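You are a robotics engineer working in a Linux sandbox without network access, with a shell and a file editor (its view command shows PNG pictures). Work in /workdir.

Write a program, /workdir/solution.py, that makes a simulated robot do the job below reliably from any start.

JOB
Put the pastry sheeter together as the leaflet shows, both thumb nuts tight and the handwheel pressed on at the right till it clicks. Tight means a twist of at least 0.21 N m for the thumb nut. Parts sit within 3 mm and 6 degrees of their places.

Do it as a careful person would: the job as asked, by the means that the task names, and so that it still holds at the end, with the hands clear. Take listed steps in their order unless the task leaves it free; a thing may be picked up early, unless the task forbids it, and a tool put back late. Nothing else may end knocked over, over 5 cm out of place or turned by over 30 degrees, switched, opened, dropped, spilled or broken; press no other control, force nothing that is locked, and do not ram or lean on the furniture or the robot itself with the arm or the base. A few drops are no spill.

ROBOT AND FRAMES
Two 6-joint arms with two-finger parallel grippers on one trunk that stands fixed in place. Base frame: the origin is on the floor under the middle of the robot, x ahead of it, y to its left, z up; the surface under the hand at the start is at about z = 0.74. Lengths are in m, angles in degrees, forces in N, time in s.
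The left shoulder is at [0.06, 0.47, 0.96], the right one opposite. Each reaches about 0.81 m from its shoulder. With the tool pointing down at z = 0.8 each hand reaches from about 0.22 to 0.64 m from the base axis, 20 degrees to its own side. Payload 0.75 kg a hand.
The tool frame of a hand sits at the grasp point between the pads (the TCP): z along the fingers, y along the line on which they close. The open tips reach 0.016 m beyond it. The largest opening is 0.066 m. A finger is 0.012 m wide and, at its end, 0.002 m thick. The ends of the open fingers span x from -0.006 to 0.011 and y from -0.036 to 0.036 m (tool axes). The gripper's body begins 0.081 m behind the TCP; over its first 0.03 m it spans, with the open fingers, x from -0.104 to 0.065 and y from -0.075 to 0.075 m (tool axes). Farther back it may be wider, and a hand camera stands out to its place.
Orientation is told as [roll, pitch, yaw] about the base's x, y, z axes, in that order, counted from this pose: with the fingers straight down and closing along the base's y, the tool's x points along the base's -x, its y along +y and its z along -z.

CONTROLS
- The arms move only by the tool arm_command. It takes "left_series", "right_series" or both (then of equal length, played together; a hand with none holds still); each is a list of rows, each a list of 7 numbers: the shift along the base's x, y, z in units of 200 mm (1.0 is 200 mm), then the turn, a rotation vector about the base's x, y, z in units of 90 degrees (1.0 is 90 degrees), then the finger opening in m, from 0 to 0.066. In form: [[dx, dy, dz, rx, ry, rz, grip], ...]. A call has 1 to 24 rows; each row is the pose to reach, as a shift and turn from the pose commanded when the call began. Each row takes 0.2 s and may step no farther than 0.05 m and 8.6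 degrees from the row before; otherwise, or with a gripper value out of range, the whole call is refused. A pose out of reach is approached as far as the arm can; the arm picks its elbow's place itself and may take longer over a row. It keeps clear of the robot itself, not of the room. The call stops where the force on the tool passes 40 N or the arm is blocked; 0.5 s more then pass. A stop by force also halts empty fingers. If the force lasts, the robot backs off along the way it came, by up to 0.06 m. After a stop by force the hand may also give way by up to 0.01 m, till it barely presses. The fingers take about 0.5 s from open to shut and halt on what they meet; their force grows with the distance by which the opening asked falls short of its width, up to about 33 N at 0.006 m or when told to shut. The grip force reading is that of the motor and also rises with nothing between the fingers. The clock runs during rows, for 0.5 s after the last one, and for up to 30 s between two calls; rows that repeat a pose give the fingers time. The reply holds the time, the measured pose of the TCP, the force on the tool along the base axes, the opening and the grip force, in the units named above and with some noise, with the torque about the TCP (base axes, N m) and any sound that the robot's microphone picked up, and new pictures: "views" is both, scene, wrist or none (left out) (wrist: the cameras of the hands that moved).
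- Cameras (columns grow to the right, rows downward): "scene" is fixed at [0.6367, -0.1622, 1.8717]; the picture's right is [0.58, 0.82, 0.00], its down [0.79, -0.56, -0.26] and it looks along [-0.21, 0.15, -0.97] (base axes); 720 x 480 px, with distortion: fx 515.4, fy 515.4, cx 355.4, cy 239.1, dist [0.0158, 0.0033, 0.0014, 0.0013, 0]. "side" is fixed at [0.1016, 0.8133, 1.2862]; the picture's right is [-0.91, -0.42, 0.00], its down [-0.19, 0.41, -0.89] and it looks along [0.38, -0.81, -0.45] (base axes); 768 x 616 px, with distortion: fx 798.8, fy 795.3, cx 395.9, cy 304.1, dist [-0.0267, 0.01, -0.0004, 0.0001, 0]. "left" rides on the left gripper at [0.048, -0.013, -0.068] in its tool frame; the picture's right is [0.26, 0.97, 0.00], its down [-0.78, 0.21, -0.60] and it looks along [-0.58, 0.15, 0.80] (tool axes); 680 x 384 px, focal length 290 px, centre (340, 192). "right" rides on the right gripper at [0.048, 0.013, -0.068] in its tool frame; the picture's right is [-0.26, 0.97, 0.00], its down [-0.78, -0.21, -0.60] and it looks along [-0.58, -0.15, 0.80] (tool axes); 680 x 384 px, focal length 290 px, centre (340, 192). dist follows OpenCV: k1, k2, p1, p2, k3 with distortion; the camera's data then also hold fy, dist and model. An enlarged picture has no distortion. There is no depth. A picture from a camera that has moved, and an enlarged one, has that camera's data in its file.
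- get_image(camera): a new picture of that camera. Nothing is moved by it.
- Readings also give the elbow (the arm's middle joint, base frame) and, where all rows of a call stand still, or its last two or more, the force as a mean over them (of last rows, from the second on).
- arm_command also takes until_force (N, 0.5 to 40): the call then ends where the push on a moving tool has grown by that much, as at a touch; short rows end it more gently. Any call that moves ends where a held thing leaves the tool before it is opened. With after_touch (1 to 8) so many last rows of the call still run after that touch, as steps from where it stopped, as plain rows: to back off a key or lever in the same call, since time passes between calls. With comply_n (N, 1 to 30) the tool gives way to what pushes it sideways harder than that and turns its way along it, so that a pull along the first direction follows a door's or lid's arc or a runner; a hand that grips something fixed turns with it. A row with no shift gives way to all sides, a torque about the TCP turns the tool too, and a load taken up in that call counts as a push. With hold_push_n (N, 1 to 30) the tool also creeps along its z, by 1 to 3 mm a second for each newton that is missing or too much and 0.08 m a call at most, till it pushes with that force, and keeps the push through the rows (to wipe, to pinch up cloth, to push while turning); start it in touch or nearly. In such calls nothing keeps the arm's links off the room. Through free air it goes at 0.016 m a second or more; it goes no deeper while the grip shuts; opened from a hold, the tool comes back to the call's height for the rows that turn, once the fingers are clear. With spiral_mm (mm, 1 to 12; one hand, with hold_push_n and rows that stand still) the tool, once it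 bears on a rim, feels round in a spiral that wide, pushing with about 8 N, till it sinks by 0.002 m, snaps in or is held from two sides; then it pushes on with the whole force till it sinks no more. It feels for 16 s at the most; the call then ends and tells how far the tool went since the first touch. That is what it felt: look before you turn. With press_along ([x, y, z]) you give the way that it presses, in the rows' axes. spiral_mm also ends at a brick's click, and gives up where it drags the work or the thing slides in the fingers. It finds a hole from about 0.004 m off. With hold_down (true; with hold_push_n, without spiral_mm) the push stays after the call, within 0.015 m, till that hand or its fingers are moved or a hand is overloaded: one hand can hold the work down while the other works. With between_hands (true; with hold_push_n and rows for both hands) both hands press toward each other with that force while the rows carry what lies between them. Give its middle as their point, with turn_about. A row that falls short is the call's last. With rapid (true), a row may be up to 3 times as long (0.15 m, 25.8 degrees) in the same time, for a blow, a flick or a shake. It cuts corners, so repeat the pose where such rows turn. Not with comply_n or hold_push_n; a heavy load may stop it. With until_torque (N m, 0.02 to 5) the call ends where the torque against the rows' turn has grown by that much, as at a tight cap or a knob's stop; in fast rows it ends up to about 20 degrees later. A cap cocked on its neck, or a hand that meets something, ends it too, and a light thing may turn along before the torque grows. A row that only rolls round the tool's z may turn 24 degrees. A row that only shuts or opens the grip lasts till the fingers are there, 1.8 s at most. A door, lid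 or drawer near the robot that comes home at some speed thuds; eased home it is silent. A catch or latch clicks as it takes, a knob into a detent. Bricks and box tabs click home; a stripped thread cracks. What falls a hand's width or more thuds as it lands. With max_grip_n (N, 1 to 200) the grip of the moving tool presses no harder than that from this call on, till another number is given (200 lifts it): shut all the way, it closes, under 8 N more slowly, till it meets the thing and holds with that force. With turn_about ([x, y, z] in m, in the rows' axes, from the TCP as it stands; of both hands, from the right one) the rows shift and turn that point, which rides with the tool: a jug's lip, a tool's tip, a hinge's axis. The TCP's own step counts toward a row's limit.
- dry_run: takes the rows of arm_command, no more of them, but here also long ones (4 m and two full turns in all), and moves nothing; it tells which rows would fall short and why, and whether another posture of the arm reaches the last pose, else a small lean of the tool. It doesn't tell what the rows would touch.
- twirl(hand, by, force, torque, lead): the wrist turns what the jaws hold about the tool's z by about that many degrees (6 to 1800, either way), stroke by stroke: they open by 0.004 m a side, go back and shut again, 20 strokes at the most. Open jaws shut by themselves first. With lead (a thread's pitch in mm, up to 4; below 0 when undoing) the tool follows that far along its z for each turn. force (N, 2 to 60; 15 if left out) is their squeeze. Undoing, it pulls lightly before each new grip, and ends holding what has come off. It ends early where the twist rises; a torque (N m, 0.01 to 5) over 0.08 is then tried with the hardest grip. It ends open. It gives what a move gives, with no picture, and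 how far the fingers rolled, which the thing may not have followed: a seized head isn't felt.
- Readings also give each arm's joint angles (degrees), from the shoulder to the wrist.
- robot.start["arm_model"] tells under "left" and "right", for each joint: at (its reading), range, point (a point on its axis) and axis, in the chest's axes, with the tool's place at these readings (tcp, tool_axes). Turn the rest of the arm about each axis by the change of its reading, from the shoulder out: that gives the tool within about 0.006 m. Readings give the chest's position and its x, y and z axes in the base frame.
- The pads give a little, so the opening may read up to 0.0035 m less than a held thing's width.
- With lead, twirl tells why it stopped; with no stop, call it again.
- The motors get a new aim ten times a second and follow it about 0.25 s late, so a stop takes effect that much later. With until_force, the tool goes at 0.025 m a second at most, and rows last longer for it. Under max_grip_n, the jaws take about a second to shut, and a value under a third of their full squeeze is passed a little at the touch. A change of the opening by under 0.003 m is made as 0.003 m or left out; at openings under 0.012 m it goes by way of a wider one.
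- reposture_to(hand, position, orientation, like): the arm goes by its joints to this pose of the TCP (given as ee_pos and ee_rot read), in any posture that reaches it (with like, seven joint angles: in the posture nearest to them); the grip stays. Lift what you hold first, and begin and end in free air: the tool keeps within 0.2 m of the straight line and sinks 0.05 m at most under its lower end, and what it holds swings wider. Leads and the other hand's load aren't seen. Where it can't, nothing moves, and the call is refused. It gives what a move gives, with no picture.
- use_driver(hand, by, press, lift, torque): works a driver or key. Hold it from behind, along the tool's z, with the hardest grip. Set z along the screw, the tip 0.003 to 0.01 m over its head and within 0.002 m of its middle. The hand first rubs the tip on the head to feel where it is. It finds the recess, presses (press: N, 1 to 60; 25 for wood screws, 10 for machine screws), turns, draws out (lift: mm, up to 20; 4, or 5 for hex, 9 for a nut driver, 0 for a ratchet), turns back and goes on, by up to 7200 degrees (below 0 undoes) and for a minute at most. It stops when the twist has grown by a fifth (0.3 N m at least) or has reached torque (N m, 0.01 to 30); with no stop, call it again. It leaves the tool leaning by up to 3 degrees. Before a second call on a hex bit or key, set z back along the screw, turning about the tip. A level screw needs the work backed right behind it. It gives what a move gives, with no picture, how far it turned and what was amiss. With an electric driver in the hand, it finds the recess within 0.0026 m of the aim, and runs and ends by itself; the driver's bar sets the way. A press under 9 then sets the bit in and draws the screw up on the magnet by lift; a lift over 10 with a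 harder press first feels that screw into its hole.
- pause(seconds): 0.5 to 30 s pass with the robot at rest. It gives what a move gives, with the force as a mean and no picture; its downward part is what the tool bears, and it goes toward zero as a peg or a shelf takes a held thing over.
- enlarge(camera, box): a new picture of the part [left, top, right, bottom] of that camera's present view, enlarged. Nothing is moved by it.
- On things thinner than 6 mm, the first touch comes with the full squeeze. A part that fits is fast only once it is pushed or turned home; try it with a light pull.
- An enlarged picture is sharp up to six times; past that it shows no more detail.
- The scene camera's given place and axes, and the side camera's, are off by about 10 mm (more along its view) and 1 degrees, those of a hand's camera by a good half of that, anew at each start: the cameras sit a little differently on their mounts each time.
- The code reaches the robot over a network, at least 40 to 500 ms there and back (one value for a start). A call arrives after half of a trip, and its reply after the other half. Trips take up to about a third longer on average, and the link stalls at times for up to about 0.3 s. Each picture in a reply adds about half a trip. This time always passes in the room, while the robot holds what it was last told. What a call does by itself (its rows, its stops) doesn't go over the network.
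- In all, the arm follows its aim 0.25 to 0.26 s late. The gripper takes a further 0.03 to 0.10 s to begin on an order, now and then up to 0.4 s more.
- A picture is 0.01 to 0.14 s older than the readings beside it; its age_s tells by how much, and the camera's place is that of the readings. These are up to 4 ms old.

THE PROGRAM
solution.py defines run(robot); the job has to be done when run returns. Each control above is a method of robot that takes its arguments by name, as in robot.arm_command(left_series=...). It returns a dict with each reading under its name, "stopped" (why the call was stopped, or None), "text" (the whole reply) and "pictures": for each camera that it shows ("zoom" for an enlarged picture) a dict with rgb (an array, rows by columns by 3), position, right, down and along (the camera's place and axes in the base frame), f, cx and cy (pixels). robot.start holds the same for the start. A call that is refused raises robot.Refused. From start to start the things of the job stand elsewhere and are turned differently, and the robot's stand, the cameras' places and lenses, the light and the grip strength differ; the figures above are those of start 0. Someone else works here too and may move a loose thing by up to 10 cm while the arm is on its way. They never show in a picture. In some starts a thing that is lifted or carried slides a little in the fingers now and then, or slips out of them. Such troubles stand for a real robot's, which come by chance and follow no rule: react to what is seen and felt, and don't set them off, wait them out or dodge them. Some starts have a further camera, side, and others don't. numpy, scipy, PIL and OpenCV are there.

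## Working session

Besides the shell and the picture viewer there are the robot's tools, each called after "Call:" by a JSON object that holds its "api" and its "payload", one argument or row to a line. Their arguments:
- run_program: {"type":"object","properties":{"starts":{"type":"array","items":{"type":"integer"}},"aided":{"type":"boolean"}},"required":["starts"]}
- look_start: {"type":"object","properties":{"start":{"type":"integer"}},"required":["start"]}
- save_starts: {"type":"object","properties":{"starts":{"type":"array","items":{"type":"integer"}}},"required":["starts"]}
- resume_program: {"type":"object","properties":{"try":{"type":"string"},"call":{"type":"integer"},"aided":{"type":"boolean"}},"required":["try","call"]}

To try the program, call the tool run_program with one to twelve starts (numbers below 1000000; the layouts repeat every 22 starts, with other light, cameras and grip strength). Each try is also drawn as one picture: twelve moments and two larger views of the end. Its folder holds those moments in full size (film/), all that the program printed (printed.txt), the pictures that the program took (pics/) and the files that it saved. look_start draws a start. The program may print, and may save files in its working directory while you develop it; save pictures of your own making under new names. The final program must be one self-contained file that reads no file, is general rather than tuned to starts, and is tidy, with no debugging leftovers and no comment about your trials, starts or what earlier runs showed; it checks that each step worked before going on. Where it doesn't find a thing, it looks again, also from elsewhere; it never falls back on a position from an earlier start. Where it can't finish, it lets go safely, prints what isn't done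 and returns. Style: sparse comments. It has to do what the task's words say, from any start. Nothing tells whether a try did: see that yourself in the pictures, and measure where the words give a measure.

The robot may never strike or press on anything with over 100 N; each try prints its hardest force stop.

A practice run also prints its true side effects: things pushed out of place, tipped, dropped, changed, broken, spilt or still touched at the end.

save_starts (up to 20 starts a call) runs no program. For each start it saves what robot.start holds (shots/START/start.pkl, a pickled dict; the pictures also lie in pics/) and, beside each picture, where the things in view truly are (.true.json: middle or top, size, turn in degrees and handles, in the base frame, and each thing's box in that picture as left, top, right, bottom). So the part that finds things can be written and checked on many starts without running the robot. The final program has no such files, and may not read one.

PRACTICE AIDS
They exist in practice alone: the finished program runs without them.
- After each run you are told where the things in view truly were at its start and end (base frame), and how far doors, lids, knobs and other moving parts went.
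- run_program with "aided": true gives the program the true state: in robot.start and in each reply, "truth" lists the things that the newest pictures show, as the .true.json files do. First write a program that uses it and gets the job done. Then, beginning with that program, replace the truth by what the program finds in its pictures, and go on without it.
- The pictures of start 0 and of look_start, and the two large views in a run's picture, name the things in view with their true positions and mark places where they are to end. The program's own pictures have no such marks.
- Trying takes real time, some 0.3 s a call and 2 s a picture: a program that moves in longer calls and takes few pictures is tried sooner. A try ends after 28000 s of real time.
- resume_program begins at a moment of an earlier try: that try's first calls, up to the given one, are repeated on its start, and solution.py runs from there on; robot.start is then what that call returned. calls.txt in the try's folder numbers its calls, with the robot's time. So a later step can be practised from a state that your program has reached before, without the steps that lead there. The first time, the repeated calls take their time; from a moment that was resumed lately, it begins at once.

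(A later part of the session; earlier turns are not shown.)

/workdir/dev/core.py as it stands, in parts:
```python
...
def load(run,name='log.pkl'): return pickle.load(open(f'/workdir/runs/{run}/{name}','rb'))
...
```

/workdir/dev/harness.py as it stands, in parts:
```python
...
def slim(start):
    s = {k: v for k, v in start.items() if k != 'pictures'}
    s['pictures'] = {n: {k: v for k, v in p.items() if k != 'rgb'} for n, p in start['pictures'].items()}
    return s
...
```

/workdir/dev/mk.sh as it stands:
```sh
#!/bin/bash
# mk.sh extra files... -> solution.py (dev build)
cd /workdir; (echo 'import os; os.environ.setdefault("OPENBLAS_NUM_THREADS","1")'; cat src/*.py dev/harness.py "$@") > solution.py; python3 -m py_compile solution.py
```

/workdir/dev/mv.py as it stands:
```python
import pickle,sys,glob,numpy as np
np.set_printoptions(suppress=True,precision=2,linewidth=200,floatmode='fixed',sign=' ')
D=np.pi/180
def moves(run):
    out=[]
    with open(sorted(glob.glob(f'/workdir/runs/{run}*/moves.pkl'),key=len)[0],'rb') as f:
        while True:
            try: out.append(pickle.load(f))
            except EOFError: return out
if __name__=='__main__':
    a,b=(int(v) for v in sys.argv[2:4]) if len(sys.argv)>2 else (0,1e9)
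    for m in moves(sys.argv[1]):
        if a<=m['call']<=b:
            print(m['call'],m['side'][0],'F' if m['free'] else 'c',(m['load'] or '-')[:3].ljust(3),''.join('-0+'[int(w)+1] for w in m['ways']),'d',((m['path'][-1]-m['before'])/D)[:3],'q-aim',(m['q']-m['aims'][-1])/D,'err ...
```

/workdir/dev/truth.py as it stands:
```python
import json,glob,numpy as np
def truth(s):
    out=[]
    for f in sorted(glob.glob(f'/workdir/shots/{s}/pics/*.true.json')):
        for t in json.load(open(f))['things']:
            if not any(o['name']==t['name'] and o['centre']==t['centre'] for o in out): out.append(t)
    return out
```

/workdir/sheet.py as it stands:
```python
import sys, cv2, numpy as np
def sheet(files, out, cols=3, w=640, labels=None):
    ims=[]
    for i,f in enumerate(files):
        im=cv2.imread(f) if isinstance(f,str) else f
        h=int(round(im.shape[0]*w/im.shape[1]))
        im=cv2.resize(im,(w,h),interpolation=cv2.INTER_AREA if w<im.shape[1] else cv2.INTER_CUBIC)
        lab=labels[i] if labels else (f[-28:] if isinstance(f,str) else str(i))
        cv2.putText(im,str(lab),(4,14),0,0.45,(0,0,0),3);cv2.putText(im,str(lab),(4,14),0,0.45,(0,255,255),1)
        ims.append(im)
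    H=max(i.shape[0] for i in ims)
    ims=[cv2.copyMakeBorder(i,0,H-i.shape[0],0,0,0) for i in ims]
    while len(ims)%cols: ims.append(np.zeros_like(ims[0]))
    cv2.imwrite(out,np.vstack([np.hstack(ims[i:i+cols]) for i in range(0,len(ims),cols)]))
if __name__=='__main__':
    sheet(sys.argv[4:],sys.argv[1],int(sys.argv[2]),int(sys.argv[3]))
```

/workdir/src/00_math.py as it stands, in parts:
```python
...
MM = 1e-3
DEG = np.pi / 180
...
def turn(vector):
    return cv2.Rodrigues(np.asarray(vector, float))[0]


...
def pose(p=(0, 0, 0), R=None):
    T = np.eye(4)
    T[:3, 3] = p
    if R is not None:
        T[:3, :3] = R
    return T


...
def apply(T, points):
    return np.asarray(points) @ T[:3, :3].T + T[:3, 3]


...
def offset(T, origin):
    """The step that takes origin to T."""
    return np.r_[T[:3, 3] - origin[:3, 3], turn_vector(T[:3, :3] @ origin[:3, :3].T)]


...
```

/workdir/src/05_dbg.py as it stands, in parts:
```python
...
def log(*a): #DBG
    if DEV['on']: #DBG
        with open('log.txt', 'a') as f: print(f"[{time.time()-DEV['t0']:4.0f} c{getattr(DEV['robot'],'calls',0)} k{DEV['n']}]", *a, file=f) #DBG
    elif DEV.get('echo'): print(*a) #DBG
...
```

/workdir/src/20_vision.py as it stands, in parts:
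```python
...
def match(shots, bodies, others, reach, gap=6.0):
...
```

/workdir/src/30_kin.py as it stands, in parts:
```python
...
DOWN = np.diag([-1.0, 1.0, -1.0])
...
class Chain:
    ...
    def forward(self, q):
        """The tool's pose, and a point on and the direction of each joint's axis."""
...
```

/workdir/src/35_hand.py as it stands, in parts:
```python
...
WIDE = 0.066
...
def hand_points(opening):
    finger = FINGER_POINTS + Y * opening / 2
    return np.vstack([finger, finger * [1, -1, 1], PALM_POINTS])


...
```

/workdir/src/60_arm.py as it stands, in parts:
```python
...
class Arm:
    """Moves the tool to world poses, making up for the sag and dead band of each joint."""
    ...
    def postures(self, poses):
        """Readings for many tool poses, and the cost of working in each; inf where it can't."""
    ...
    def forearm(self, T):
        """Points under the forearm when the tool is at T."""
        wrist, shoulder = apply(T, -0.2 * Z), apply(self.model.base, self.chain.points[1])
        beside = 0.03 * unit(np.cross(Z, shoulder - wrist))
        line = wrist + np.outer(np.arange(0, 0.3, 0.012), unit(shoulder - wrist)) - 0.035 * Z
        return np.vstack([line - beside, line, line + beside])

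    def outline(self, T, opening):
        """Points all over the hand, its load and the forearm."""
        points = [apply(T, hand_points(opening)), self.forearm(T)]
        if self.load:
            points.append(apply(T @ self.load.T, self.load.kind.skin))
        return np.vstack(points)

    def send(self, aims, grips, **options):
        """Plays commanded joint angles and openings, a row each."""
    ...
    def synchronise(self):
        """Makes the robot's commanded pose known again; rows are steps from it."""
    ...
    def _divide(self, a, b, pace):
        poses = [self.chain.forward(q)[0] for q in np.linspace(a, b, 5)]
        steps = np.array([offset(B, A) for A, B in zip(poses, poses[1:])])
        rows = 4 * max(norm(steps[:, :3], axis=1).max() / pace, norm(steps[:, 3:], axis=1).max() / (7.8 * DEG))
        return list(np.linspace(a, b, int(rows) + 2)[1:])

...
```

```bash
cd /workdir/runs && cat > ../dev/lv.sh <<'E'
#!/bin/bash
# lv.sh run from to : log lines between two calls
awk -v a=$2 -v b=$3 '{ if (match($0,/ c[0-9]+ k/)) { c=substr($0,RSTART+2,RLENGTH-4)+0; if (c>=a && c<=b) print } }' /workdir/runs/$1/log.txt | sed 's/ sd \[.*//; s/^\[ *[0-9]* /[/; s/  */ /g' | grep -v "${4:-checkpoint}" | cut -c1-${5:-140}
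E
chmod +x ../dev/lv.sh; for r in 019_start0 019_start7; do echo $r; grep -E '==|TROUBLE|!' $r/log.txt | sed 's/^\[ *[0-9]* /[/' | cut -c1-110 | awk '{printf "%s; ", $0} END {print ""}'; done; python3 ../dev/mv.py 019_start13 234 250 | cut -c1-170
```

```text
019_start0
[c70 k31] == flour pan; [c79 k35] TROUBLE the right arm cannot go straight there; [c80 k35] == flour pan; [c81 k35]    ! arm_command stopped in row 7 (right hand): the force on the tool passed its limit at 40 N (the ; [c81 k35] TROUBLE the right arm was stopped: stopped in row 7 (right hand): the force on the tool passed its l; [c82 k35] == flour pan; [c85 k37] TROUBLE the right arm cannot go straight there; [c86 k37] == flour pan; [c95 k38] == flour pan; [c105 k42] TROUBLE the right arm cannot go straight there; [c106 k42] == flour pan; [c109 k44] TROUBLE the right arm cannot go straight there; [c110 k44] == flour pan; [c134 k50]    ! arm_command stopped in row 2 (right hand): the force on the tool passed its limit at 40 N (the; [c134 k50] TROUBLE the right arm was stopped: stopped in row 2 (right hand): the force on the tool passed its ; [c135 k50] == flour pan; [c136 k50]    ! arm_command stopped in row 5 (right hand): the force on the tool passed its limit at 40 N (the; [c136 k50] TROUBLE the right arm was stopped: stopped in row 5 (right hand): the force on the tool passed its ; [c137 k50] == left lower bearing; [c138 k50]    ! arm_command stopped in row 5 (right hand): the force on the tool passed its limit at 40 N (the; [c138 k50] TROUBLE the right arm was stopped: stopped in row 5 (right hand): the force on the tool passed its ; [c139 k50] == left lower bearing; [c147 k51] == left lower bearing; [c171 k57] == right lower bearing; [c190 k60] == right lower bearing; [c214 k66] == steel roller; [c234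 k72] == left gap block; [c287 k84] TROUBLE the left gap block does not enter; [c288 k84] == left gap block; [c304 k88] == right gap block; [c328 k94] == wooden roller; [c344 k100] == left top block; [c366 k106] == right top block; [c369 k107] TROUBLE the top block is no longer where it was; [c370 k107] == right top block; [c379 k110] TROUBLE the top block is no longer where it was; [c380 k110] == right top block; [c389 k113] TROUBLE the top block is no longer where it was; [c390 k113] == right top block; [c399 k116] TROUBLE the top block is no longer where it was; [c400 k116] == right top block; [c409 k119] TROUBLE the top block is no longer where it was; [c410 k119] == right top block; [c419 k122] TROUBLE the top block is no longer where it was; [c420 k122] == right top block; [c429 k125] TROUBLE the top block is no longer where it was; [c430 k125] == right top block; [c439 k128] TROUBLE the top block is no longer where it was; [c440 k128] == back dough table; [c452 k130]    ! arm_command stopped in row 6 (right hand): the held thing left the tool; the commanded pose i; [c452 k130] TROUBLE the right arm was stopped: stopped in row 6 (right hand): the held thing left the tool; th; [c453 k130] == back dough table; [c483 k138]    ! arm_command stopped in row 21 (right hand): the force on the tool passed its limit at 40 N (t; [c483 k138] TROUBLE the right arm was stopped: stopped in row 21 (right hand): the force on the tool passed it; [c484 k138] == back dough table; [c494 k139] TROUBLE the right arm cannot go straight there; [c495 k139] == back dough table; [c497 k140] TROUBLE the dough table is no longer where it was; [c498 k140] == back dough table; [c521 k146] == front dough table; [c546 k155] == finger guard; [c577 k163] == bridge plate; [c588 k167] TROUBLE the sheeter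 cannot be made out from the hand; [c589 k167] == bridge plate; [c592 k169] TROUBLE the sheeter cannot be made out from the hand; [c593 k169] == bridge plate; [c596 k171] TROUBLE the sheeter cannot be made out from the hand; [c597 k171] == bridge plate; [c600 k173] TROUBLE the sheeter cannot be made out from the hand; [c601 k173] == bridge plate; [c604 k175] TROUBLE the sheeter cannot be made out from the hand; [c605 k175] == bridge plate; [c608 k177] TROUBLE the sheeter cannot be made out from the hand; [c609 k177] == bridge plate; [c612 k179] TROUBLE the sheeter cannot be made out from the hand; [c613 k179] == bridge plate; [c616 k181] TROUBLE the sheeter cannot be made out from the hand; 
019_start7
[c68 k31] == flour pan; [c77 k35] TROUBLE the right arm cannot go straight there; [c78 k35] == flour pan; [c85 k36] == flour pan; [c93 k40] TROUBLE the right arm cannot go straight there; [c94 k40] == flour pan; [c103 k41] == flour pan; [c112 k45] TROUBLE the right arm cannot go straight there; [c113 k45] == flour pan; [c122 k46] == flour pan; [c131 k50] TROUBLE the right arm cannot go straight there; [c132 k50] == flour pan; [c140 k51] == left lower bearing; [c162 k57] == right lower bearing; [c184 k63] == steel roller; [c207 k69] == left gap block; [c238 k77] == right gap block; [c251 k78] TROUBLE the fingers missed the gap block; [c252 k78] == right gap block; [c262 k79] TROUBLE the fingers missed the gap block; [c263 k79] == right gap block; [c273 k80] TROUBLE the fingers missed the gap block; [c274 k80] == right gap block; [c284 k81] TROUBLE the fingers missed the gap block; [c285 k81] == right gap block; [c296 k82] TROUBLE the fingers missed the gap block; [c297 k82] == right gap block; [c307 k83] TROUBLE the fingers missed the gap block; [c308 k83] == right gap block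; [c318 k84] TROUBLE the fingers missed the gap block; [c319 k84] == right gap block; [c329 k85] TROUBLE the fingers missed the gap block; [c330 k85] == wooden roller; [c347 k91] == left top block; [c368 k97] == right top block; [c380 k98] TROUBLE the fingers missed the top block; [c381 k98] == right top block; [c384 k99] TROUBLE the top block is no longer where it was; [c385 k99] == right top block; [c401 k102] TROUBLE the fingers missed the top block; [c402 k102] == right top block; [c412 k103] TROUBLE the fingers missed the top block; [c413 k103] == right top block; [c423 k104] TROUBLE the fingers missed the top block; [c424 k104] == right top block; [c458 k112] == back dough table; [c480 k118] == front dough table; [c500 k124] == finger guard; [c537 k134] == bridge plate; [c550 k138] TROUBLE the sheeter cannot be made out from the hand; [c551 k138] == bridge plate; [c553 k140] TROUBLE the sheeter cannot be made out from the hand; [c554 k140] == bridge plate; [c556 k142] TROUBLE the sheeter cannot be made out from the hand; [c557 k142] == bridge plate; [c559 k144] TROUBLE the sheeter cannot be made out from the hand; [c560 k144] == bridge plate; [c562 k146] TROUBLE the sheeter cannot be made out from the hand; [c563 k146] == bridge plate; [c565 k148] TROUBLE the sheeter cannot be made out from the hand; [c566 k148] == bridge plate; [c568 k150] TROUBLE the sheeter cannot be made out from the hand; [c569 k150] == bridge plate; [c571 k152] TROUBLE the sheeter cannot be made out from the hand; 
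235 l F -   0+0000 d [ 42.68   4.72  45.17] q-aim [ -6.03  -3.19  -6.09   8.23  -0.70 -40.72] err [-6.12 -3.14 -6.16] mm [21.93 -8.88 17.39]
238 l F -   -+---+ d [  2.11  10.34   4.42] q-aim [ -4.32  -9.04  -6.76  14.86   3.86 -56.26] err [-4.58 -8.85 -7.23] mm [ 11.45 -10.99  53.51]
239 l F -   +++-++ d [ 4.58  9.03  7.18] q-aim [ -4.51  -9.26  -7.20  15.17   4.28 -58.58] err [-4.39 -8.94 -6.80] mm [10.69 -6.81 55.00]
240 l F -   +++-++ d [ 4.39  8.94  6.80] q-aim [ -4.60  -9.36  -7.41  15.33   4.45 -59.12] err [-4.32 -8.94 -6.66] mm [10.31 -5.74 55.02]
241 l F -   +++-++ d [ 4.32  8.94  6.66] q-aim [ -4.69  -9.42  -7.06  15.57   4.33 -59.71] err [-4.30 -8.91 -6.08] mm [ 9.31 -2.18 53.01]
242 l F -   +++-++ d [ 4.30  8.91  6.08] q-aim [ -4.38  -9.52  -7.43  15.72   4.70 -59.87] err [-3.92 -8.94 -6.27] mm [ 7.56 -3.67 54.34]
244 l F -   +++-++ d [ 7.73  2.09  6.55] q-aim [ -5.04  -6.50  -8.88  13.88   6.18 -58.16] err [-4.51 -5.83 -7.75] mm [ 8.85 -1.07 43.69]
246 l F -   +++--+ d [ 4.38  5.82  7.45] q-aim [ -3.08  -4.13  -5.15   8.84   4.35 -38.95] err [-2.49 -3.42 -3.88] mm [  5.14   3.49  24.26]
249 l F -   -+---+ d [-1.47  9.83  4.25] q-aim [  0.29 -10.59  -7.44  19.66  13.52 -68.93] err [ 0.28 -9.85 -7.49] mm [-15.48   0.99  74.49]
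250 l F -   +++--+ d [-0.28 10.04  7.44] q-aim [  0.27 -11.53  -8.17  20.33  15.32 -73.28] err [  0.90 -10.75  -6.73] mm [-19.33   7.17  80.79]
```

```bash
cd /workdir/dev && python3 - <<'E'
from mv import *
for run,cs in (('019_start13',(232,235,238,246)),('019_start7',range(238,251))):
  for m in moves(run):
    if m['call'] in cs: print(run,m['call'],m['side'],'from',m['before']/D,'goal',m['path'][-1]/D,'q',m['q']/D,len(m['aims']), m['force'])
import pickle
d=pickle.load(open('/workdir/runs/019_start13/ck_68.pkl','rb')); print(d['start']['arm_model']['left']['range'])
E
./lv.sh 019_start7 238 251; grep -n "235\|238" ../runs/019_start13/calls.txt | head; ./lv.sh 019_start7 68 95
```

```text
019_start13 235 left from [  45.99   24.66   79.18   -9.16   61.86 -128.50] goal [ 88.67  29.38 124.36 -65.23  65.50 151.81] q [ 82.55  26.24 118.19 -57.16  65.02 111.12] 37 [0.1, -1.8, 2.3]
019_start13 238 left from [ 82.65  26.24 118.15 -57.16  65.07 111.18] goal [ 84.76  36.59 122.57 -69.56  62.61 156.62] q [ 80.18  27.74 115.34 -54.95  66.38 100.59] 16 [0.1, -2.1, 2.8]
019_start13 246 left from [ 84.17  24.09 115.69 -51.24  72.72  94.50] goal [ 88.55  29.91 123.14 -63.88  66.29 151.05] q [ 86.05  26.49 119.26 -56.04  70.28 113.22] 7 [-0.1, -2.2, 2.0]
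019_start7 240 left from [ 68.36  36.01  90.27 -74.81  56.48 -63.00] goal [-30.00 -40.00 130.00   0.00  65.00   0.00] q [-29.51 -39.81 129.90  -0.35  64.95   0.36] 33 [4.8, 2.7, 2.4]
019_start7 242 right from [-29.95 -39.76 129.78   0.20  65.03  -0.53] goal [ 79.25  49.32  68.49 -28.71  20.42  36.21] q [ 79.18  49.32  68.63 -28.22  20.84  35.62] 44 [-1.7, -10.0, 3.4]
019_start7 245 right from [ 79.25  49.32  68.67 -28.76  20.94  36.13] goal [ 79.02  57.45  60.05 -27.33  20.93  34.73] q [ 79.27  50.39  66.67 -27.83  21.44  35.30] 9 [-0.8, -10.9, 3.3]
019_start7 246 right from [ 79.27  50.39  66.67 -27.83  21.44  35.30] goal [ 79.02  57.56  60.02 -27.44  20.85  34.85] q [ 79.50  50.50  66.34 -28.37  21.60  35.59] 9 [0.4, -9.0, 5.0]
019_start7 247 right from [ 79.50  50.50  66.34 -28.37  21.60  35.59] goal [ 79.02  57.56  60.02 -27.44  20.85  34.85] q [ 79.45  50.58  66.29 -28.51  21.23  35.76] 8 [-2.4, -10.2, 4.7]
019_start7 248 right from [ 79.45  50.58  66.29 -28.51  21.23  35.76] goal [ 79.02  57.56  60.02 -27.44  20.85  34.85] q [ 79.45  50.68  66.01 -27.98  21.55  35.24] 9 [-1.7, -10.0, 4.5]
019_start7 249 right from [ 79.45  50.68  66.01 -27.98  21.55  35.24] goal [ 79.02  57.56  60.02 -27.44  20.85  34.85] q [ 79.46  50.58  66.27 -28.15  21.03  35.50] 9 [-2.2, -10.3, 3.9]
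[[-175.0, 175.0], [-104.0, 70.0], [0.0, 0.0], [2.0, 178.0], [-175.0, 175.0], [-105.0, 126.0], [-175.0, 175.0]]
[c238 k75] sight left wrong 0.5 score 0.75 n 1527 [-0.24 0.35 0.11 -0.01 -0.03 -0.02]
[c238 k76] inspect left gap block 0.75 n 439 [-0.56 0.25 -0.14 0. 0.4 0.22]
[c238 k77] == right gap block
[c238 k77] plan right gap block: right g67 w21 cost 2.1 via 0 tilt [45, 45] open 34 rel 2 
[c244 k77] recheck gap block 0.82 0.82 n 629 p=[-209.3 263.5 1.8] r=[-0. 0.1 64.5] by [-1.61 1.97 1.85]
[c244 k77] identify 0.83 rank 2.17 vs 2.15 p=[-209.3 263.5 1.7] r=[ 0. 0.1 64.5]
[c249 k78] at grasp [ -6.62 -10.93 38.96 0.61 -0.36 0.23]
[c249 k78] shut 33.0 of 20.7 force 0.0 [ -6.62 -10.93 38.96 0.61 -0.36 0.23]
[c251 k78] TROUBLE the fingers missed the gap block
119:119 235.3 s arm_command
120:120 235.4 s get_image
121:121 235.6 s enlarge
235:235 446.4 s arm_command
238:238 449.7 s arm_command
[c68 k31] examine scene [-146. 380. 8.] [('lower bearing', 0.74)] p=[-145.1 375.1 0. ] r=[-0.1 -0.1 91.4]
[c68 k31] == flour pan
[c68 k31] plan flour pan: right g196 w3 cost 2.1 via 0 tilt [3, 0] open 16 rel 0 
[c70 k31] recheck flour pan 0.84 0.84 n 292 p=[ -81. -329.4 -1. ] r=[-0. 1.2 0. ] by [-1.85 -0.98 -0.47]
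[c71 k32] at grasp [-1.46 -0.14 0.28 -0.05 0.23 0.21]
[c72 k32] shut 2.0 of 2.6 force 31.3 [-1.67 -0.33 -0.52 -0.05 0.33 0.21]
[c74 k32] feel 0.75 n 177 scale 1 [ 0.17 -1.2 -0.58 3.38 0.5 -0.18]
[c74 k33] plan flour pan: right g221 w3 cost 1.3 via 0 tilt [4] open 16 rel 0 
[c77 k33] feel 0.71 n 201 scale 1 [ 5.05 1.65 1.02 -0.93 19.03 0.12]
[c77 k34] sight right wrong 0.8 score 0.87 n 152 [ 1.44 0.46 0.95 -0.09 -0.03 -0.12]
[c77 k35] TROUBLE the right arm cannot go straight there
[c78 k35] == flour pan
[c78 k35] plan flour pan: right g221 w3 cost 8.9 via 1 tilt [20] open 16 rel 0 p=[ 95. -220. 0.] r=[ 0. 0. 180.]
[c80 k35] feel 0.79 n 205 scale 0.4 [ 0.59 -1.59 0.54 0.51 1.2 -0.26]
[c82 k36] set down [ 1. 0.08 0.44 0.22 -0.41 0.1 ]
[c85 k36] == flour pan
[c85 k36] plan flour pan: right g24 w45 cost 1.6 via 0 tilt [0, 7] open 58 rel 0 
[c87 k36] recheck flour pan 0.89 0.89 n 462 p=[ 96.5 -220.3 -2. ] r=[ 0.9 -0.5 -179.9] by [ 0.29 -0.51 -2.01]
[c88 k37] at grasp [-1.14 0.43 -0.58 0.05 0.2 -0.08]
[c89 k37] shut 44.0 of 44.8 force 31.0 [-1.15 0.43 -1.08 0.05 0.2 -0.08]
[c91 k37] feel 0.79 n 733 scale 1 [-1.51 -0.82 0.03 0.67 0.37 0.08]
[c91 k38] plan flour pan: right g221 w45 cost 2.5 via 0 tilt [7] open 58 rel 0 
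[c93 k38] feel 0.76 n 780 scale 1 [ 1.12 0.05 0.86 -0.05 22.24 0.56]
[c93 k39] sight right wrong 0.8 score 0.88 n 475 [ 1.12 0.99 1.14 -0.19 -0.09 -0.07]
[c93 k40] TROUBLE the right arm cannot go straight there
[c94 k40] == flour pan
[c94 k40] plan flour pan: right g221 w45 cost 9.9 via 1 tilt [23] open 58 rel 0 p=[ 95. -220. 0.] r=[0. 0. 0.]
```

```bash
cd /workdir && cat > dev/x_t.py <<'E'
@harness
def run(robot):
    a = Arm(robot, 'left', np.eye(4)); a.synchronise()
    O = a.chain.forward(a.aim)[0]
    def dry(*Ts):
        rows = [[*map(float, s[:3]/0.2), *map(float, s[3:]/(90*DEG)), 0.034] for s in (offset(T, O) for T in Ts)]
        t=time.time(); r = robot.dry_run(left_series=rows); log(time.time()-t, list(r), '\n', r['text'])
    R = turn(Y*-60*DEG) @ DOWN
    dry(pose([0.3,0.177,0.85], R), pose([0.28,0.177,0.77], R))
    dry(*[pose([x,0.15,0.77], DOWN) for x in np.arange(0.3,0.1,-0.02)])
    dry(*[pose([0.12,0.15,z], DOWN) for z in np.arange(1.0,0.8,-0.02)])
E
dev/mk.sh dev/x_t.py && echo ok
```

```text
ok
```

Call:
{"api": "run_program", "payload": {
  "starts": [13]
}}

```text
start 13: the program ran to its end; ended at 1 s after 4 calls; force stops 0; side effects: none; picture: runs/020_start13/film.png
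truly, at the start (base frame, m): flour pan middle [0.382, -0.3, 0.763], turned -89.0 degrees; lower bearing middle [0.367, 0.451, 0.768], turned 129.0 degrees; lower bearing middle [0.269, 0.4, 0.768], turned 123.0 degrees; gap block middle [0.388, 0.196, 0.775], turned -84.0 degrees; gap block middle [0.296, 0.267, 0.775], turned -89.0 degrees; top block middle [0.272, 0.229, 0.768], turned -74.0 degrees; top block middle [0.279, 0.177, 0.768], turned 101.0 degrees; steel roller middle [0.465, 0.313, 0.777], turned 1.0 degrees; wooden roller middle [0.545, 0.322, 0.777], turned 1.0 degrees; dough table middle [0.462, -0.269, 0.766], turned -89.0 degrees; dough table middle [0.552, -0.268, 0.766], turned -89.0 degrees; finger guard middle [0.289, 0.029, 0.777], turned -89.0 degrees; bridge plate middle [0.38, 0.32, 0.777], turned -89.0 degrees; thumb nut middle [0.263, -0.304, 0.764], turned -12.0 degrees; thumb nut middle [0.28, -0.418, 0.749], turned -13.0 degrees; handwheel middle [0.313, -0.169, 0.793], turned 1.0 degrees
truly, at the end (base frame, m): flour pan middle [0.382, -0.3, 0.763], turned -89.0 degrees; lower bearing middle [0.367, 0.451, 0.768], turned 129.0 degrees; lower bearing middle [0.269, 0.4, 0.768], turned 123.0 degrees; gap block middle [0.388, 0.196, 0.775], turned -84.0 degrees; gap block middle [0.296, 0.267, 0.775], turned -89.0 degrees; top block middle [0.272, 0.229, 0.768], turned -74.0 degrees; top block middle [0.279, 0.177, 0.768], turned 101.0 degrees; steel roller middle [0.465, 0.313, 0.777], turned 1.0 degrees; wooden roller middle [0.545, 0.322, 0.777], turned 1.0 degrees; dough table middle [0.462, -0.269, 0.766], turned -89.0 degrees; dough table middle [0.552, -0.268, 0.766], turned -89.0 degrees; finger guard middle [0.289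, 0.029, 0.777], turned -89.0 degrees; bridge plate middle [0.38, 0.32, 0.777], turned -89.0 degrees; thumb nut middle [0.263, -0.304, 0.764], turned -12.0 degrees; thumb nut middle [0.28, -0.418, 0.749], turned -13.0 degrees; handwheel middle [0.313, -0.169, 0.793], turned 1.0 degrees
```

```bash
cd /workdir && cut -c1-600 runs/020_start13/log.txt; python3 sheet.py v/a.png 2 800 shots/13/pics/*scene.png shots/7/pics/*scene.png
```

```text
[   2 c2 k0] 0.13657307624816895 ['stopped', 'text', 'left hand would fall short', 'pictures'] 
 left hand would fall short: row 2 (row 2: the arm would meet the robot's body; short by 0.035 m and 0.0 degrees; no clear posture reaches the last pose from here; it does with the tool turned by [-11.0, 21.0, -18.0] degrees about the base axes)
[   2 c3 k0] 0.1450481414794922 ['stopped', 'text', 'left hand would fall short', 'pictures'] 
 left hand would fall short: row 6, 7, 8, 9, 10 (row 6: the arm would meet the robot's body; short by 0.006 m and 0.0 degrees; no clear posture reaches the last pose from here)
[   2 c4 k0] 0.13833022117614746 ['stopped', 'text', 'left hand would fall short', 'pictures'] 
 left hand would fall short: row 9, 10 (row 9: the arm would meet the robot's body; short by 0.013 m and 0.0 degrees; no clear posture reaches the last pose from here)
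[   2 c4 k0] END cpu 2 rss 110
```

View /workdir/v/a.png

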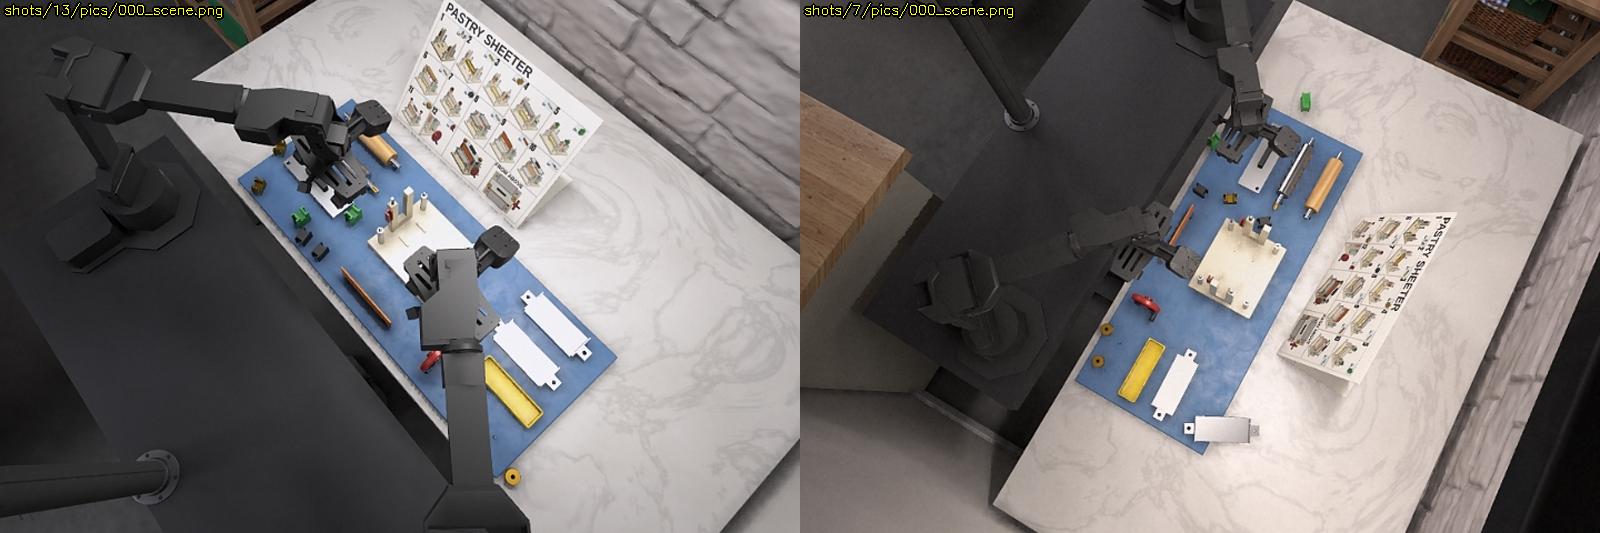

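```bash
cd /workdir
cat > dev/x_t.py <<'E'
@harness
def run(robot):
    rng = np.random.default_rng(0); out = []
    arms = [Arm(robot, s, np.eye(4)) for s in ('left', 'right')]
    for a in arms: a.synchronise()
    for a in arms: a.send(*(lambda p: (p, [WIDE]*len(p)))(a._divide(a.aim, a.PARKED, 0.04)))
    for a in arms:
        O = a.chain.forward(a.aim)[0]; n = 0
        while n < 220:
            tilt = rng.uniform(0, 68) * DEG; az = rng.uniform(-np.pi, np.pi)
            T = pose([rng.uniform(0.19, 0.36), rng.uniform(-0.55, 0.55), rng.uniform(0.765, 0.81)], turn(np.r_[np.cos(az), np.sin(az), 0]*tilt) @ turn(Z*rng.uniform(-3.14, 3.14)) @ DOWN)
            q, c = a.postures(T[None]); P = a.outline(T, 0.034)
            gap = np.maximum(P[:, 0] - 0.175, P[:, 2] - 0.835).min()
            if c[0] > 5 or abs(gap) > 0.04 or abs(q[0][5]) > 2.4: continue
            n += 1
            qs = np.linspace(a.aim, q[0] - np.eye(6)[1]*0.35, 8)[1:]
            Ts = [a.chain.forward(v)[0] for v in qs] + [T]
            rows = [[*map(float, s[:3]/0.2), *map(float, s[3:]/(90*DEG)), 0.034] for s in (offset(U, O) for U in Ts)]
            try: r = robot.dry_run(**{a.side + '_series': rows})
            except robot.Refused as e: continue
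            out.append((a.side, T, q[0], r['text']))
    pickle.dump((slim(robot.start), out), open('dry.pkl', 'wb'))
E
dev/mk.sh dev/x_t.py && echo ok
```

```text
ok
```

Call:
{"api": "run_program", "payload": {
  "starts": [13]
}}

```text
start 13: the program ran to its end; ended at 47 s after 444 calls; force stops 0; side effects: none; picture: runs/021_start13/film.png
truly, at the start (base frame, m): flour pan middle [0.382, -0.3, 0.763], turned -89.0 degrees; lower bearing middle [0.367, 0.451, 0.768], turned 129.0 degrees; lower bearing middle [0.269, 0.4, 0.768], turned 123.0 degrees; gap block middle [0.388, 0.196, 0.775], turned -84.0 degrees; gap block middle [0.296, 0.267, 0.775], turned -89.0 degrees; top block middle [0.272, 0.229, 0.768], turned -74.0 degrees; top block middle [0.279, 0.177, 0.768], turned 101.0 degrees; steel roller middle [0.465, 0.313, 0.777], turned 1.0 degrees; wooden roller middle [0.545, 0.322, 0.777], turned 1.0 degrees; dough table middle [0.462, -0.269, 0.766], turned -89.0 degrees; dough table middle [0.552, -0.268, 0.766], turned -89.0 degrees; finger guard middle [0.289, 0.029, 0.777], turned -89.0 degrees; bridge plate middle [0.38, 0.32, 0.777], turned -89.0 degrees; thumb nut middle [0.263, -0.304, 0.764], turned -12.0 degrees; thumb nut middle [0.28, -0.418, 0.749], turned -13.0 degrees; handwheel middle [0.313, -0.169, 0.793], turned 1.0 degrees
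truly, at the end (base frame, m): flour pan middle [0.382, -0.3, 0.763], turned -89.0 degrees; lower bearing middle [0.367, 0.451, 0.768], turned 129.0 degrees; lower bearing middle [0.269, 0.4, 0.768], turned 123.0 degrees; gap block middle [0.388, 0.196, 0.775], turned -84.0 degrees; gap block middle [0.296, 0.267, 0.775], turned -89.0 degrees; top block middle [0.272, 0.229, 0.768], turned -74.0 degrees; top block middle [0.279, 0.177, 0.768], turned 101.0 degrees; steel roller middle [0.465, 0.313, 0.777], turned 1.0 degrees; wooden roller middle [0.545, 0.322, 0.777], turned 1.0 degrees; dough table middle [0.462, -0.269, 0.766], turned -89.0 degrees; dough table middle [0.552, -0.268, 0.766], turned -89.0 degrees; finger guard middle [0.289, 0.029, 0.777], turned -89.0 degrees; bridge plate middle [0.38, 0.32, 0.777], turned -89.0 degrees; thumb nut middle [0.263, -0.304, 0.764], turned -12.0 degrees; thumb nut middle [0.28, -0.418, 0.749], turned -13.0 degrees; handwheel middle [0.313, -0.169, 0.793], turned 1.0 degrees
```

```bash
cd /workdir/dev && cat ../runs/021_start13/log.txt | tail -5; cat > dry.py <<'E'
from core import *
import re,collections
st,out=load('021_start13','dry.pkl')
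print(collections.Counter(re.sub(r'[-\d.]+','#',o[3])[:95] for o in out).most_common(8))
class S: start=st
A={s:Arm(S,s,np.eye(4)) for s in('left','right')}
D=[(s,T,q,'body' in t) for s,T,q,t in out if 'body' in t and 'row 8 (' in t or 'short' not in t]
bad=np.array([d[3] for d in D]); print(len(D),bad.sum())
H=[apply(T,hand_points(0.034)) for s,T,q,b in D]; F=[A[s].forearm(T) for s,T,q,b in D]
res=[]
for x0 in np.arange(0.15,0.2,0.004):
  for z0 in np.arange(0.82,0.87,0.004):
    g=np.array([np.maximum(P[:,0]-x0,P[:,2]-z0).min() for P in map(np.vstack,zip(H,F))])
    res.append((((g<0)!=bad).sum(),((g>0)&bad).sum(),x0,z0))
print(np.array(sorted(res)[:5]).round(3).tolist()); print('safe',np.array(sorted(res,key=lambda r:r[0]+8*r[1])[:5]).round(3).tolist())
_,_,x0,z0=sorted(res)[0]
for (s,T,q,b),h,f in zip(D,H,F):
    gh,gf=(np.maximum(P[:,0]-x0,P[:,2]-z0) for P in(h,f))
    if (min(gh.min(),gf.min())<0)!=b: print(s,b,T[:3,3],T[:3,2],f'hand {gh.min()/MM:.0f}',(hand_points(0.034)[gh.argmin()]/MM).round(),f'fore {gf.min()/MM:.0f}')
E
OMP_NUM_THREADS=1 python3 dry.py
```

```text
[  77 c444 k0] END cpu 6 rss 111
[('every row is in reach', 218), ("left hand would fall short: row # (row #: the arm would meet the robot's body; short by # m and", 74), ("right hand would fall short: row # (row #: the arm would meet the robot's body; short by # m an", 60), ('right hand would fall short: row #, # (row #: joint # at its end (# is at the shoulder); short ', 24), ('left hand would fall short: row #, # (row #: joint # at its end (# is at the shoulder); short b', 14), ('right hand would fall short: row #, #, # (row #: joint # at its end (# is at the shoulder); sho', 14), ('left hand would fall short: row #, #, # (row #: joint # at its end (# is at the shoulder); shor', 13), ('left hand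 would fall short: row # (row #: joint # at its end (# is at the shoulder); short by #', 5)]
352 134
[[24.0, 20.0, 0.182, 0.828], [25.0, 23.0, 0.182, 0.824], [26.0, 19.0, 0.182, 0.832], [28.0, 12.0, 0.186, 0.828], [28.0, 17.0, 0.186, 0.82]]
safe [[43.0, 0.0, 0.194, 0.828], [51.0, 0.0, 0.194, 0.832], [57.0, 0.0, 0.194, 0.836], [61.0, 0.0, 0.194, 0.84], [62.0, 0.0, 0.198, 0.828]]
left False [0.23 0.23 0.8 ] [ 0.19  0.47 -0.86] hand -0 [ 21. -76. -74.] fore 100
left False [0.2  0.48 0.78] [-0.87  0.19 -0.45] hand -1 [ 8. 19. 16.] fore 51
left True [ 0.23 -0.07  0.79] [ 0.03 -0.07 -1.  ] hand 2 [ 25. -44. -43.] fore 110
left True [0.24 0.   0.77] [-0.02 -0.03 -1.  ] hand 5 [-28. -45. -58.] fore 101
left True [ 0.23 -0.1   0.79] [-0.09 -0.46 -0.88] hand 9 [ 21.  41. -34.] fore 102
left True [0.23 0.13 0.79] [-0.14 -0.34 -0.93] hand 4 [ 21. -43. -41.] fore 99
left True [0.23 0.17 0.77] [-0.16 -0.09 -0.98] hand 5 [ 27. -45. -47.] fore 98
left True [0.23 0.07 0.78] [-0.18 -0.04 -0.98] hand 9 [-26. -45. -47.] fore 103
left True [0.21 0.26 0.79] [-0.59 -0.63 -0.5 ] hand 3 [-2. 19. 16.] fore 49
left True [0.21 0.3  0.8 ] [-0.52 -0.48 -0.71] hand 0 [ 8. 19. 16.] fore 83
left True [ 0.22 -0.05  0.79] [-0.46 -0.15 -0.88] hand 10 [  8. -19.  16.] fore 102
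left False [0.2  0.09 0.77] [-0.26  0.33 -0.91] hand -1 [ 27. -45. -47.] fore 89
left False [ 0.23 -0.12  0.78] [-0.22 -0.78 -0.59] hand -1 [ 61. -25. -83.] fore 44
left True [0.24 0.23 0.77] [ 0.01  0.01 -1.  ] hand 8 [-28. -45. -58.] fore 97
right True [ 0.23 -0.05  0.79] [-0.05  0.09 -0.99] hand 4 [ 25.  44. -43.] fore 107
right True [ 0.2  -0.22  0.8 ] [-0.42 -0.21 -0.88] hand 1 [-12.  30.  -9.] fore 102
right True [ 0.23 -0.07  0.79] [-0.15 -0.6  -0.78] hand 4 [ 27. -45. -47.] fore 84
right True [ 0.21 -0.23  0.78] [-0.82 -0.28 -0.5 ] hand 2 [-2. 19. 16.] fore 51
right True [ 0.22 -0.02  0.77] [-0.23 -0.14 -0.96] hand 1 [ 27.  45. -47.] fore 100
right True [ 0.24 -0.    0.78] [ 0.15  0.24 -0.96] hand 0 [ 27. -45. -53.] fore 102
right True [ 0.22 -0.08  0.79] [-0.19 -0.02 -0.98] hand 7 [ 21.  41. -34.] fore 107
right True [ 0.21 -0.06  0.77] [-0.41 -0.29 -0.87] hand 4 [ 21.  41. -34.] fore 81
right True [ 0.22 -0.29  0.79] [-0.26 -0.34 -0.9 ] hand 2 [-22.  41. -34.] fore 99
right True [ 0.25 -0.33  0.78] [ 0.16 -0.21 -0.97] hand 5 [ 28. -45. -58.] fore 94
```

```bash
cd /workdir/dev && sed -i 's/hand_points(0.034)/hand_points(0.066)/g' dry.py && cat >> dry.py <<'E'
for s,T,q,t in [o for o in out if 'at its end' in o[3]][:14]: print(s,(q/DEG).round(),t[22:130])
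print('ok max', np.array([o[2] for o in out if 'short' not in o[3]]).max(0)/DEG, np.array([o[2] for o in out if 'short' not in o[3]]).min(0)/DEG)
E
OMP_NUM_THREADS=1 python3 dry.py | tail -n +2
```

```text
352 134
[[10.0, 3.0, 0.178, 0.828], [10.0, 5.0, 0.178, 0.824], [11.0, 11.0, 0.174, 0.836], [12.0, 9.0, 0.178, 0.82], [13.0, 13.0, 0.174, 0.832]]
safe [[21.0, 1.0, 0.182, 0.828], [14.0, 2.0, 0.178, 0.832], [24.0, 1.0, 0.182, 0.832], [17.0, 2.0, 0.178, 0.836], [10.0, 3.0, 0.178, 0.828]]
left False [0.21 0.14 0.78] [-0.71 -0.05 -0.7 ] hand -1 [ 8. 34. 16.] fore 71
left False [0.23 0.23 0.8 ] [ 0.19  0.47 -0.86] hand -0 [ 28. -61. -58.] fore 100
left False [0.2  0.48 0.78] [-0.87  0.19 -0.45] hand -2 [ 8. 34. 16.] fore 51
left True [0.2  0.04 0.8 ] [-0.43 -0.22 -0.87] hand 0 [  8. -34.  16.] fore 101
left False [0.21 0.47 0.77] [-0.56  0.   -0.83] hand -1 [-2. 34. 16.] fore 78
left True [0.23 0.07 0.78] [-0.18 -0.04 -0.98] hand 6 [-26. -61. -47.] fore 103
right False [ 0.24 -0.23  0.77] [-0.03  0.06 -1.  ] hand -3 [ 27.  61. -47.] fore 97
right False [0.26 0.06 0.8 ] [ 0.35  0.03 -0.94] hand -1 [ 28.  61. -58.] fore 108
right False [ 0.22 -0.11  0.81] [-0.24  0.15 -0.96] hand -0 [-12.  46.  -9.] fore 108
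right True [ 0.24 -0.06  0.77] [ 0.13 -0.24 -0.96] hand 0 [ 51.  25. -74.] fore 98
left [ 47.  36. 140. -76.  63. -48.] hort: row 7, 8 (row 7: joint 6 at its end (1 is at the shoulder); short by 0.023 m and 116.0 degrees; no cle
left [ 62.  40. 112. -53.  71. -49.] hort: row 8 (row 8: joint 6 at its end (1 is at the shoulder); short by 0.051 m and 138.0 degrees; another p
left [ 76.  60.  45.   1.  80. -73.] hort: row 8 (row 8: joint 2 at its end (1 is at the shoulder); short by 0.111 m and 191.0 degrees; no clear 
left [ 78.  48.  73. -24.  59. -79.] hort: row 7, 8 (row 7: joint 6 at its end (1 is at the shoulder); short by 0.042 m and 91.0 degrees; no clea
left [ 59.  13. 130. -10.  54. -95.] hort: row 7, 8 (row 7: joint 6 at its end (1 is at the shoulder); short by 0.021 m and 95.0 degrees; another
left [ 74.  33. 100. -16.  53. -82.] hort: row 7, 8 (row 7: joint 6 at its end (1 is at the shoulder); short by 0.035 m and 94.0 degrees; no clea
left [  63.   26.  113.   -5.   52. -115.] hort: row 7, 8 (row 7: joint 6 at its end (1 is at the shoulder); short by 0.021 m and 73.0 degrees; another
left [ 77.  51.  79. -61.  51. -45.] hort: row 8 (row 8: joint 6 at its end (1 is at the shoulder); short by 0.063 m and 108.0 degrees; no clear 
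left [ 48.  19. 141. -63.  36. -59.] hort: row 7, 8 (row 7: joint 6 at its end (1 is at the shoulder); short by 0.02 m and 88.0 degrees; no clear
left [ 60.  34. 103. -19.  69. -97.] hort: row 7, 8 (row 7: joint 6 at its end (1 is at the shoulder); short by 0.025 m and 90.0 degrees; another
left [ 55.  12. 145. -70.  38. -41.] hort: row 8 (row 8: joint 6 at its end (1 is at the shoulder); short by 0.039 m and 121.0 degrees; no clear 
left [  62.   40.   89.   28.   54. -120.] hort: row 7, 8 (row 7: joint 6 at its end (1 is at the shoulder); short by 0.031 m and 81.0 degrees; another
left [  64.   24.  136. -103.   41.  -67.] hort: row 6, 7, 8 (row 6: joint 6 at its end (1 is at the shoulder); short by 0.024 m and 66.0 degrees; anot
left [  83.   54.   87.  -93.   54. -108.] hort: row 5, 6, 7, 8 (row 5: joint 6 at its end (1 is at the shoulder); short by 0.035 m and 76.0 degrees; n
ok max [ 80.49  65.11 147.99 122.25 115.23 137.49] [ -56.28    0.49   34.04  -95.03   13.61 -133.73]
```

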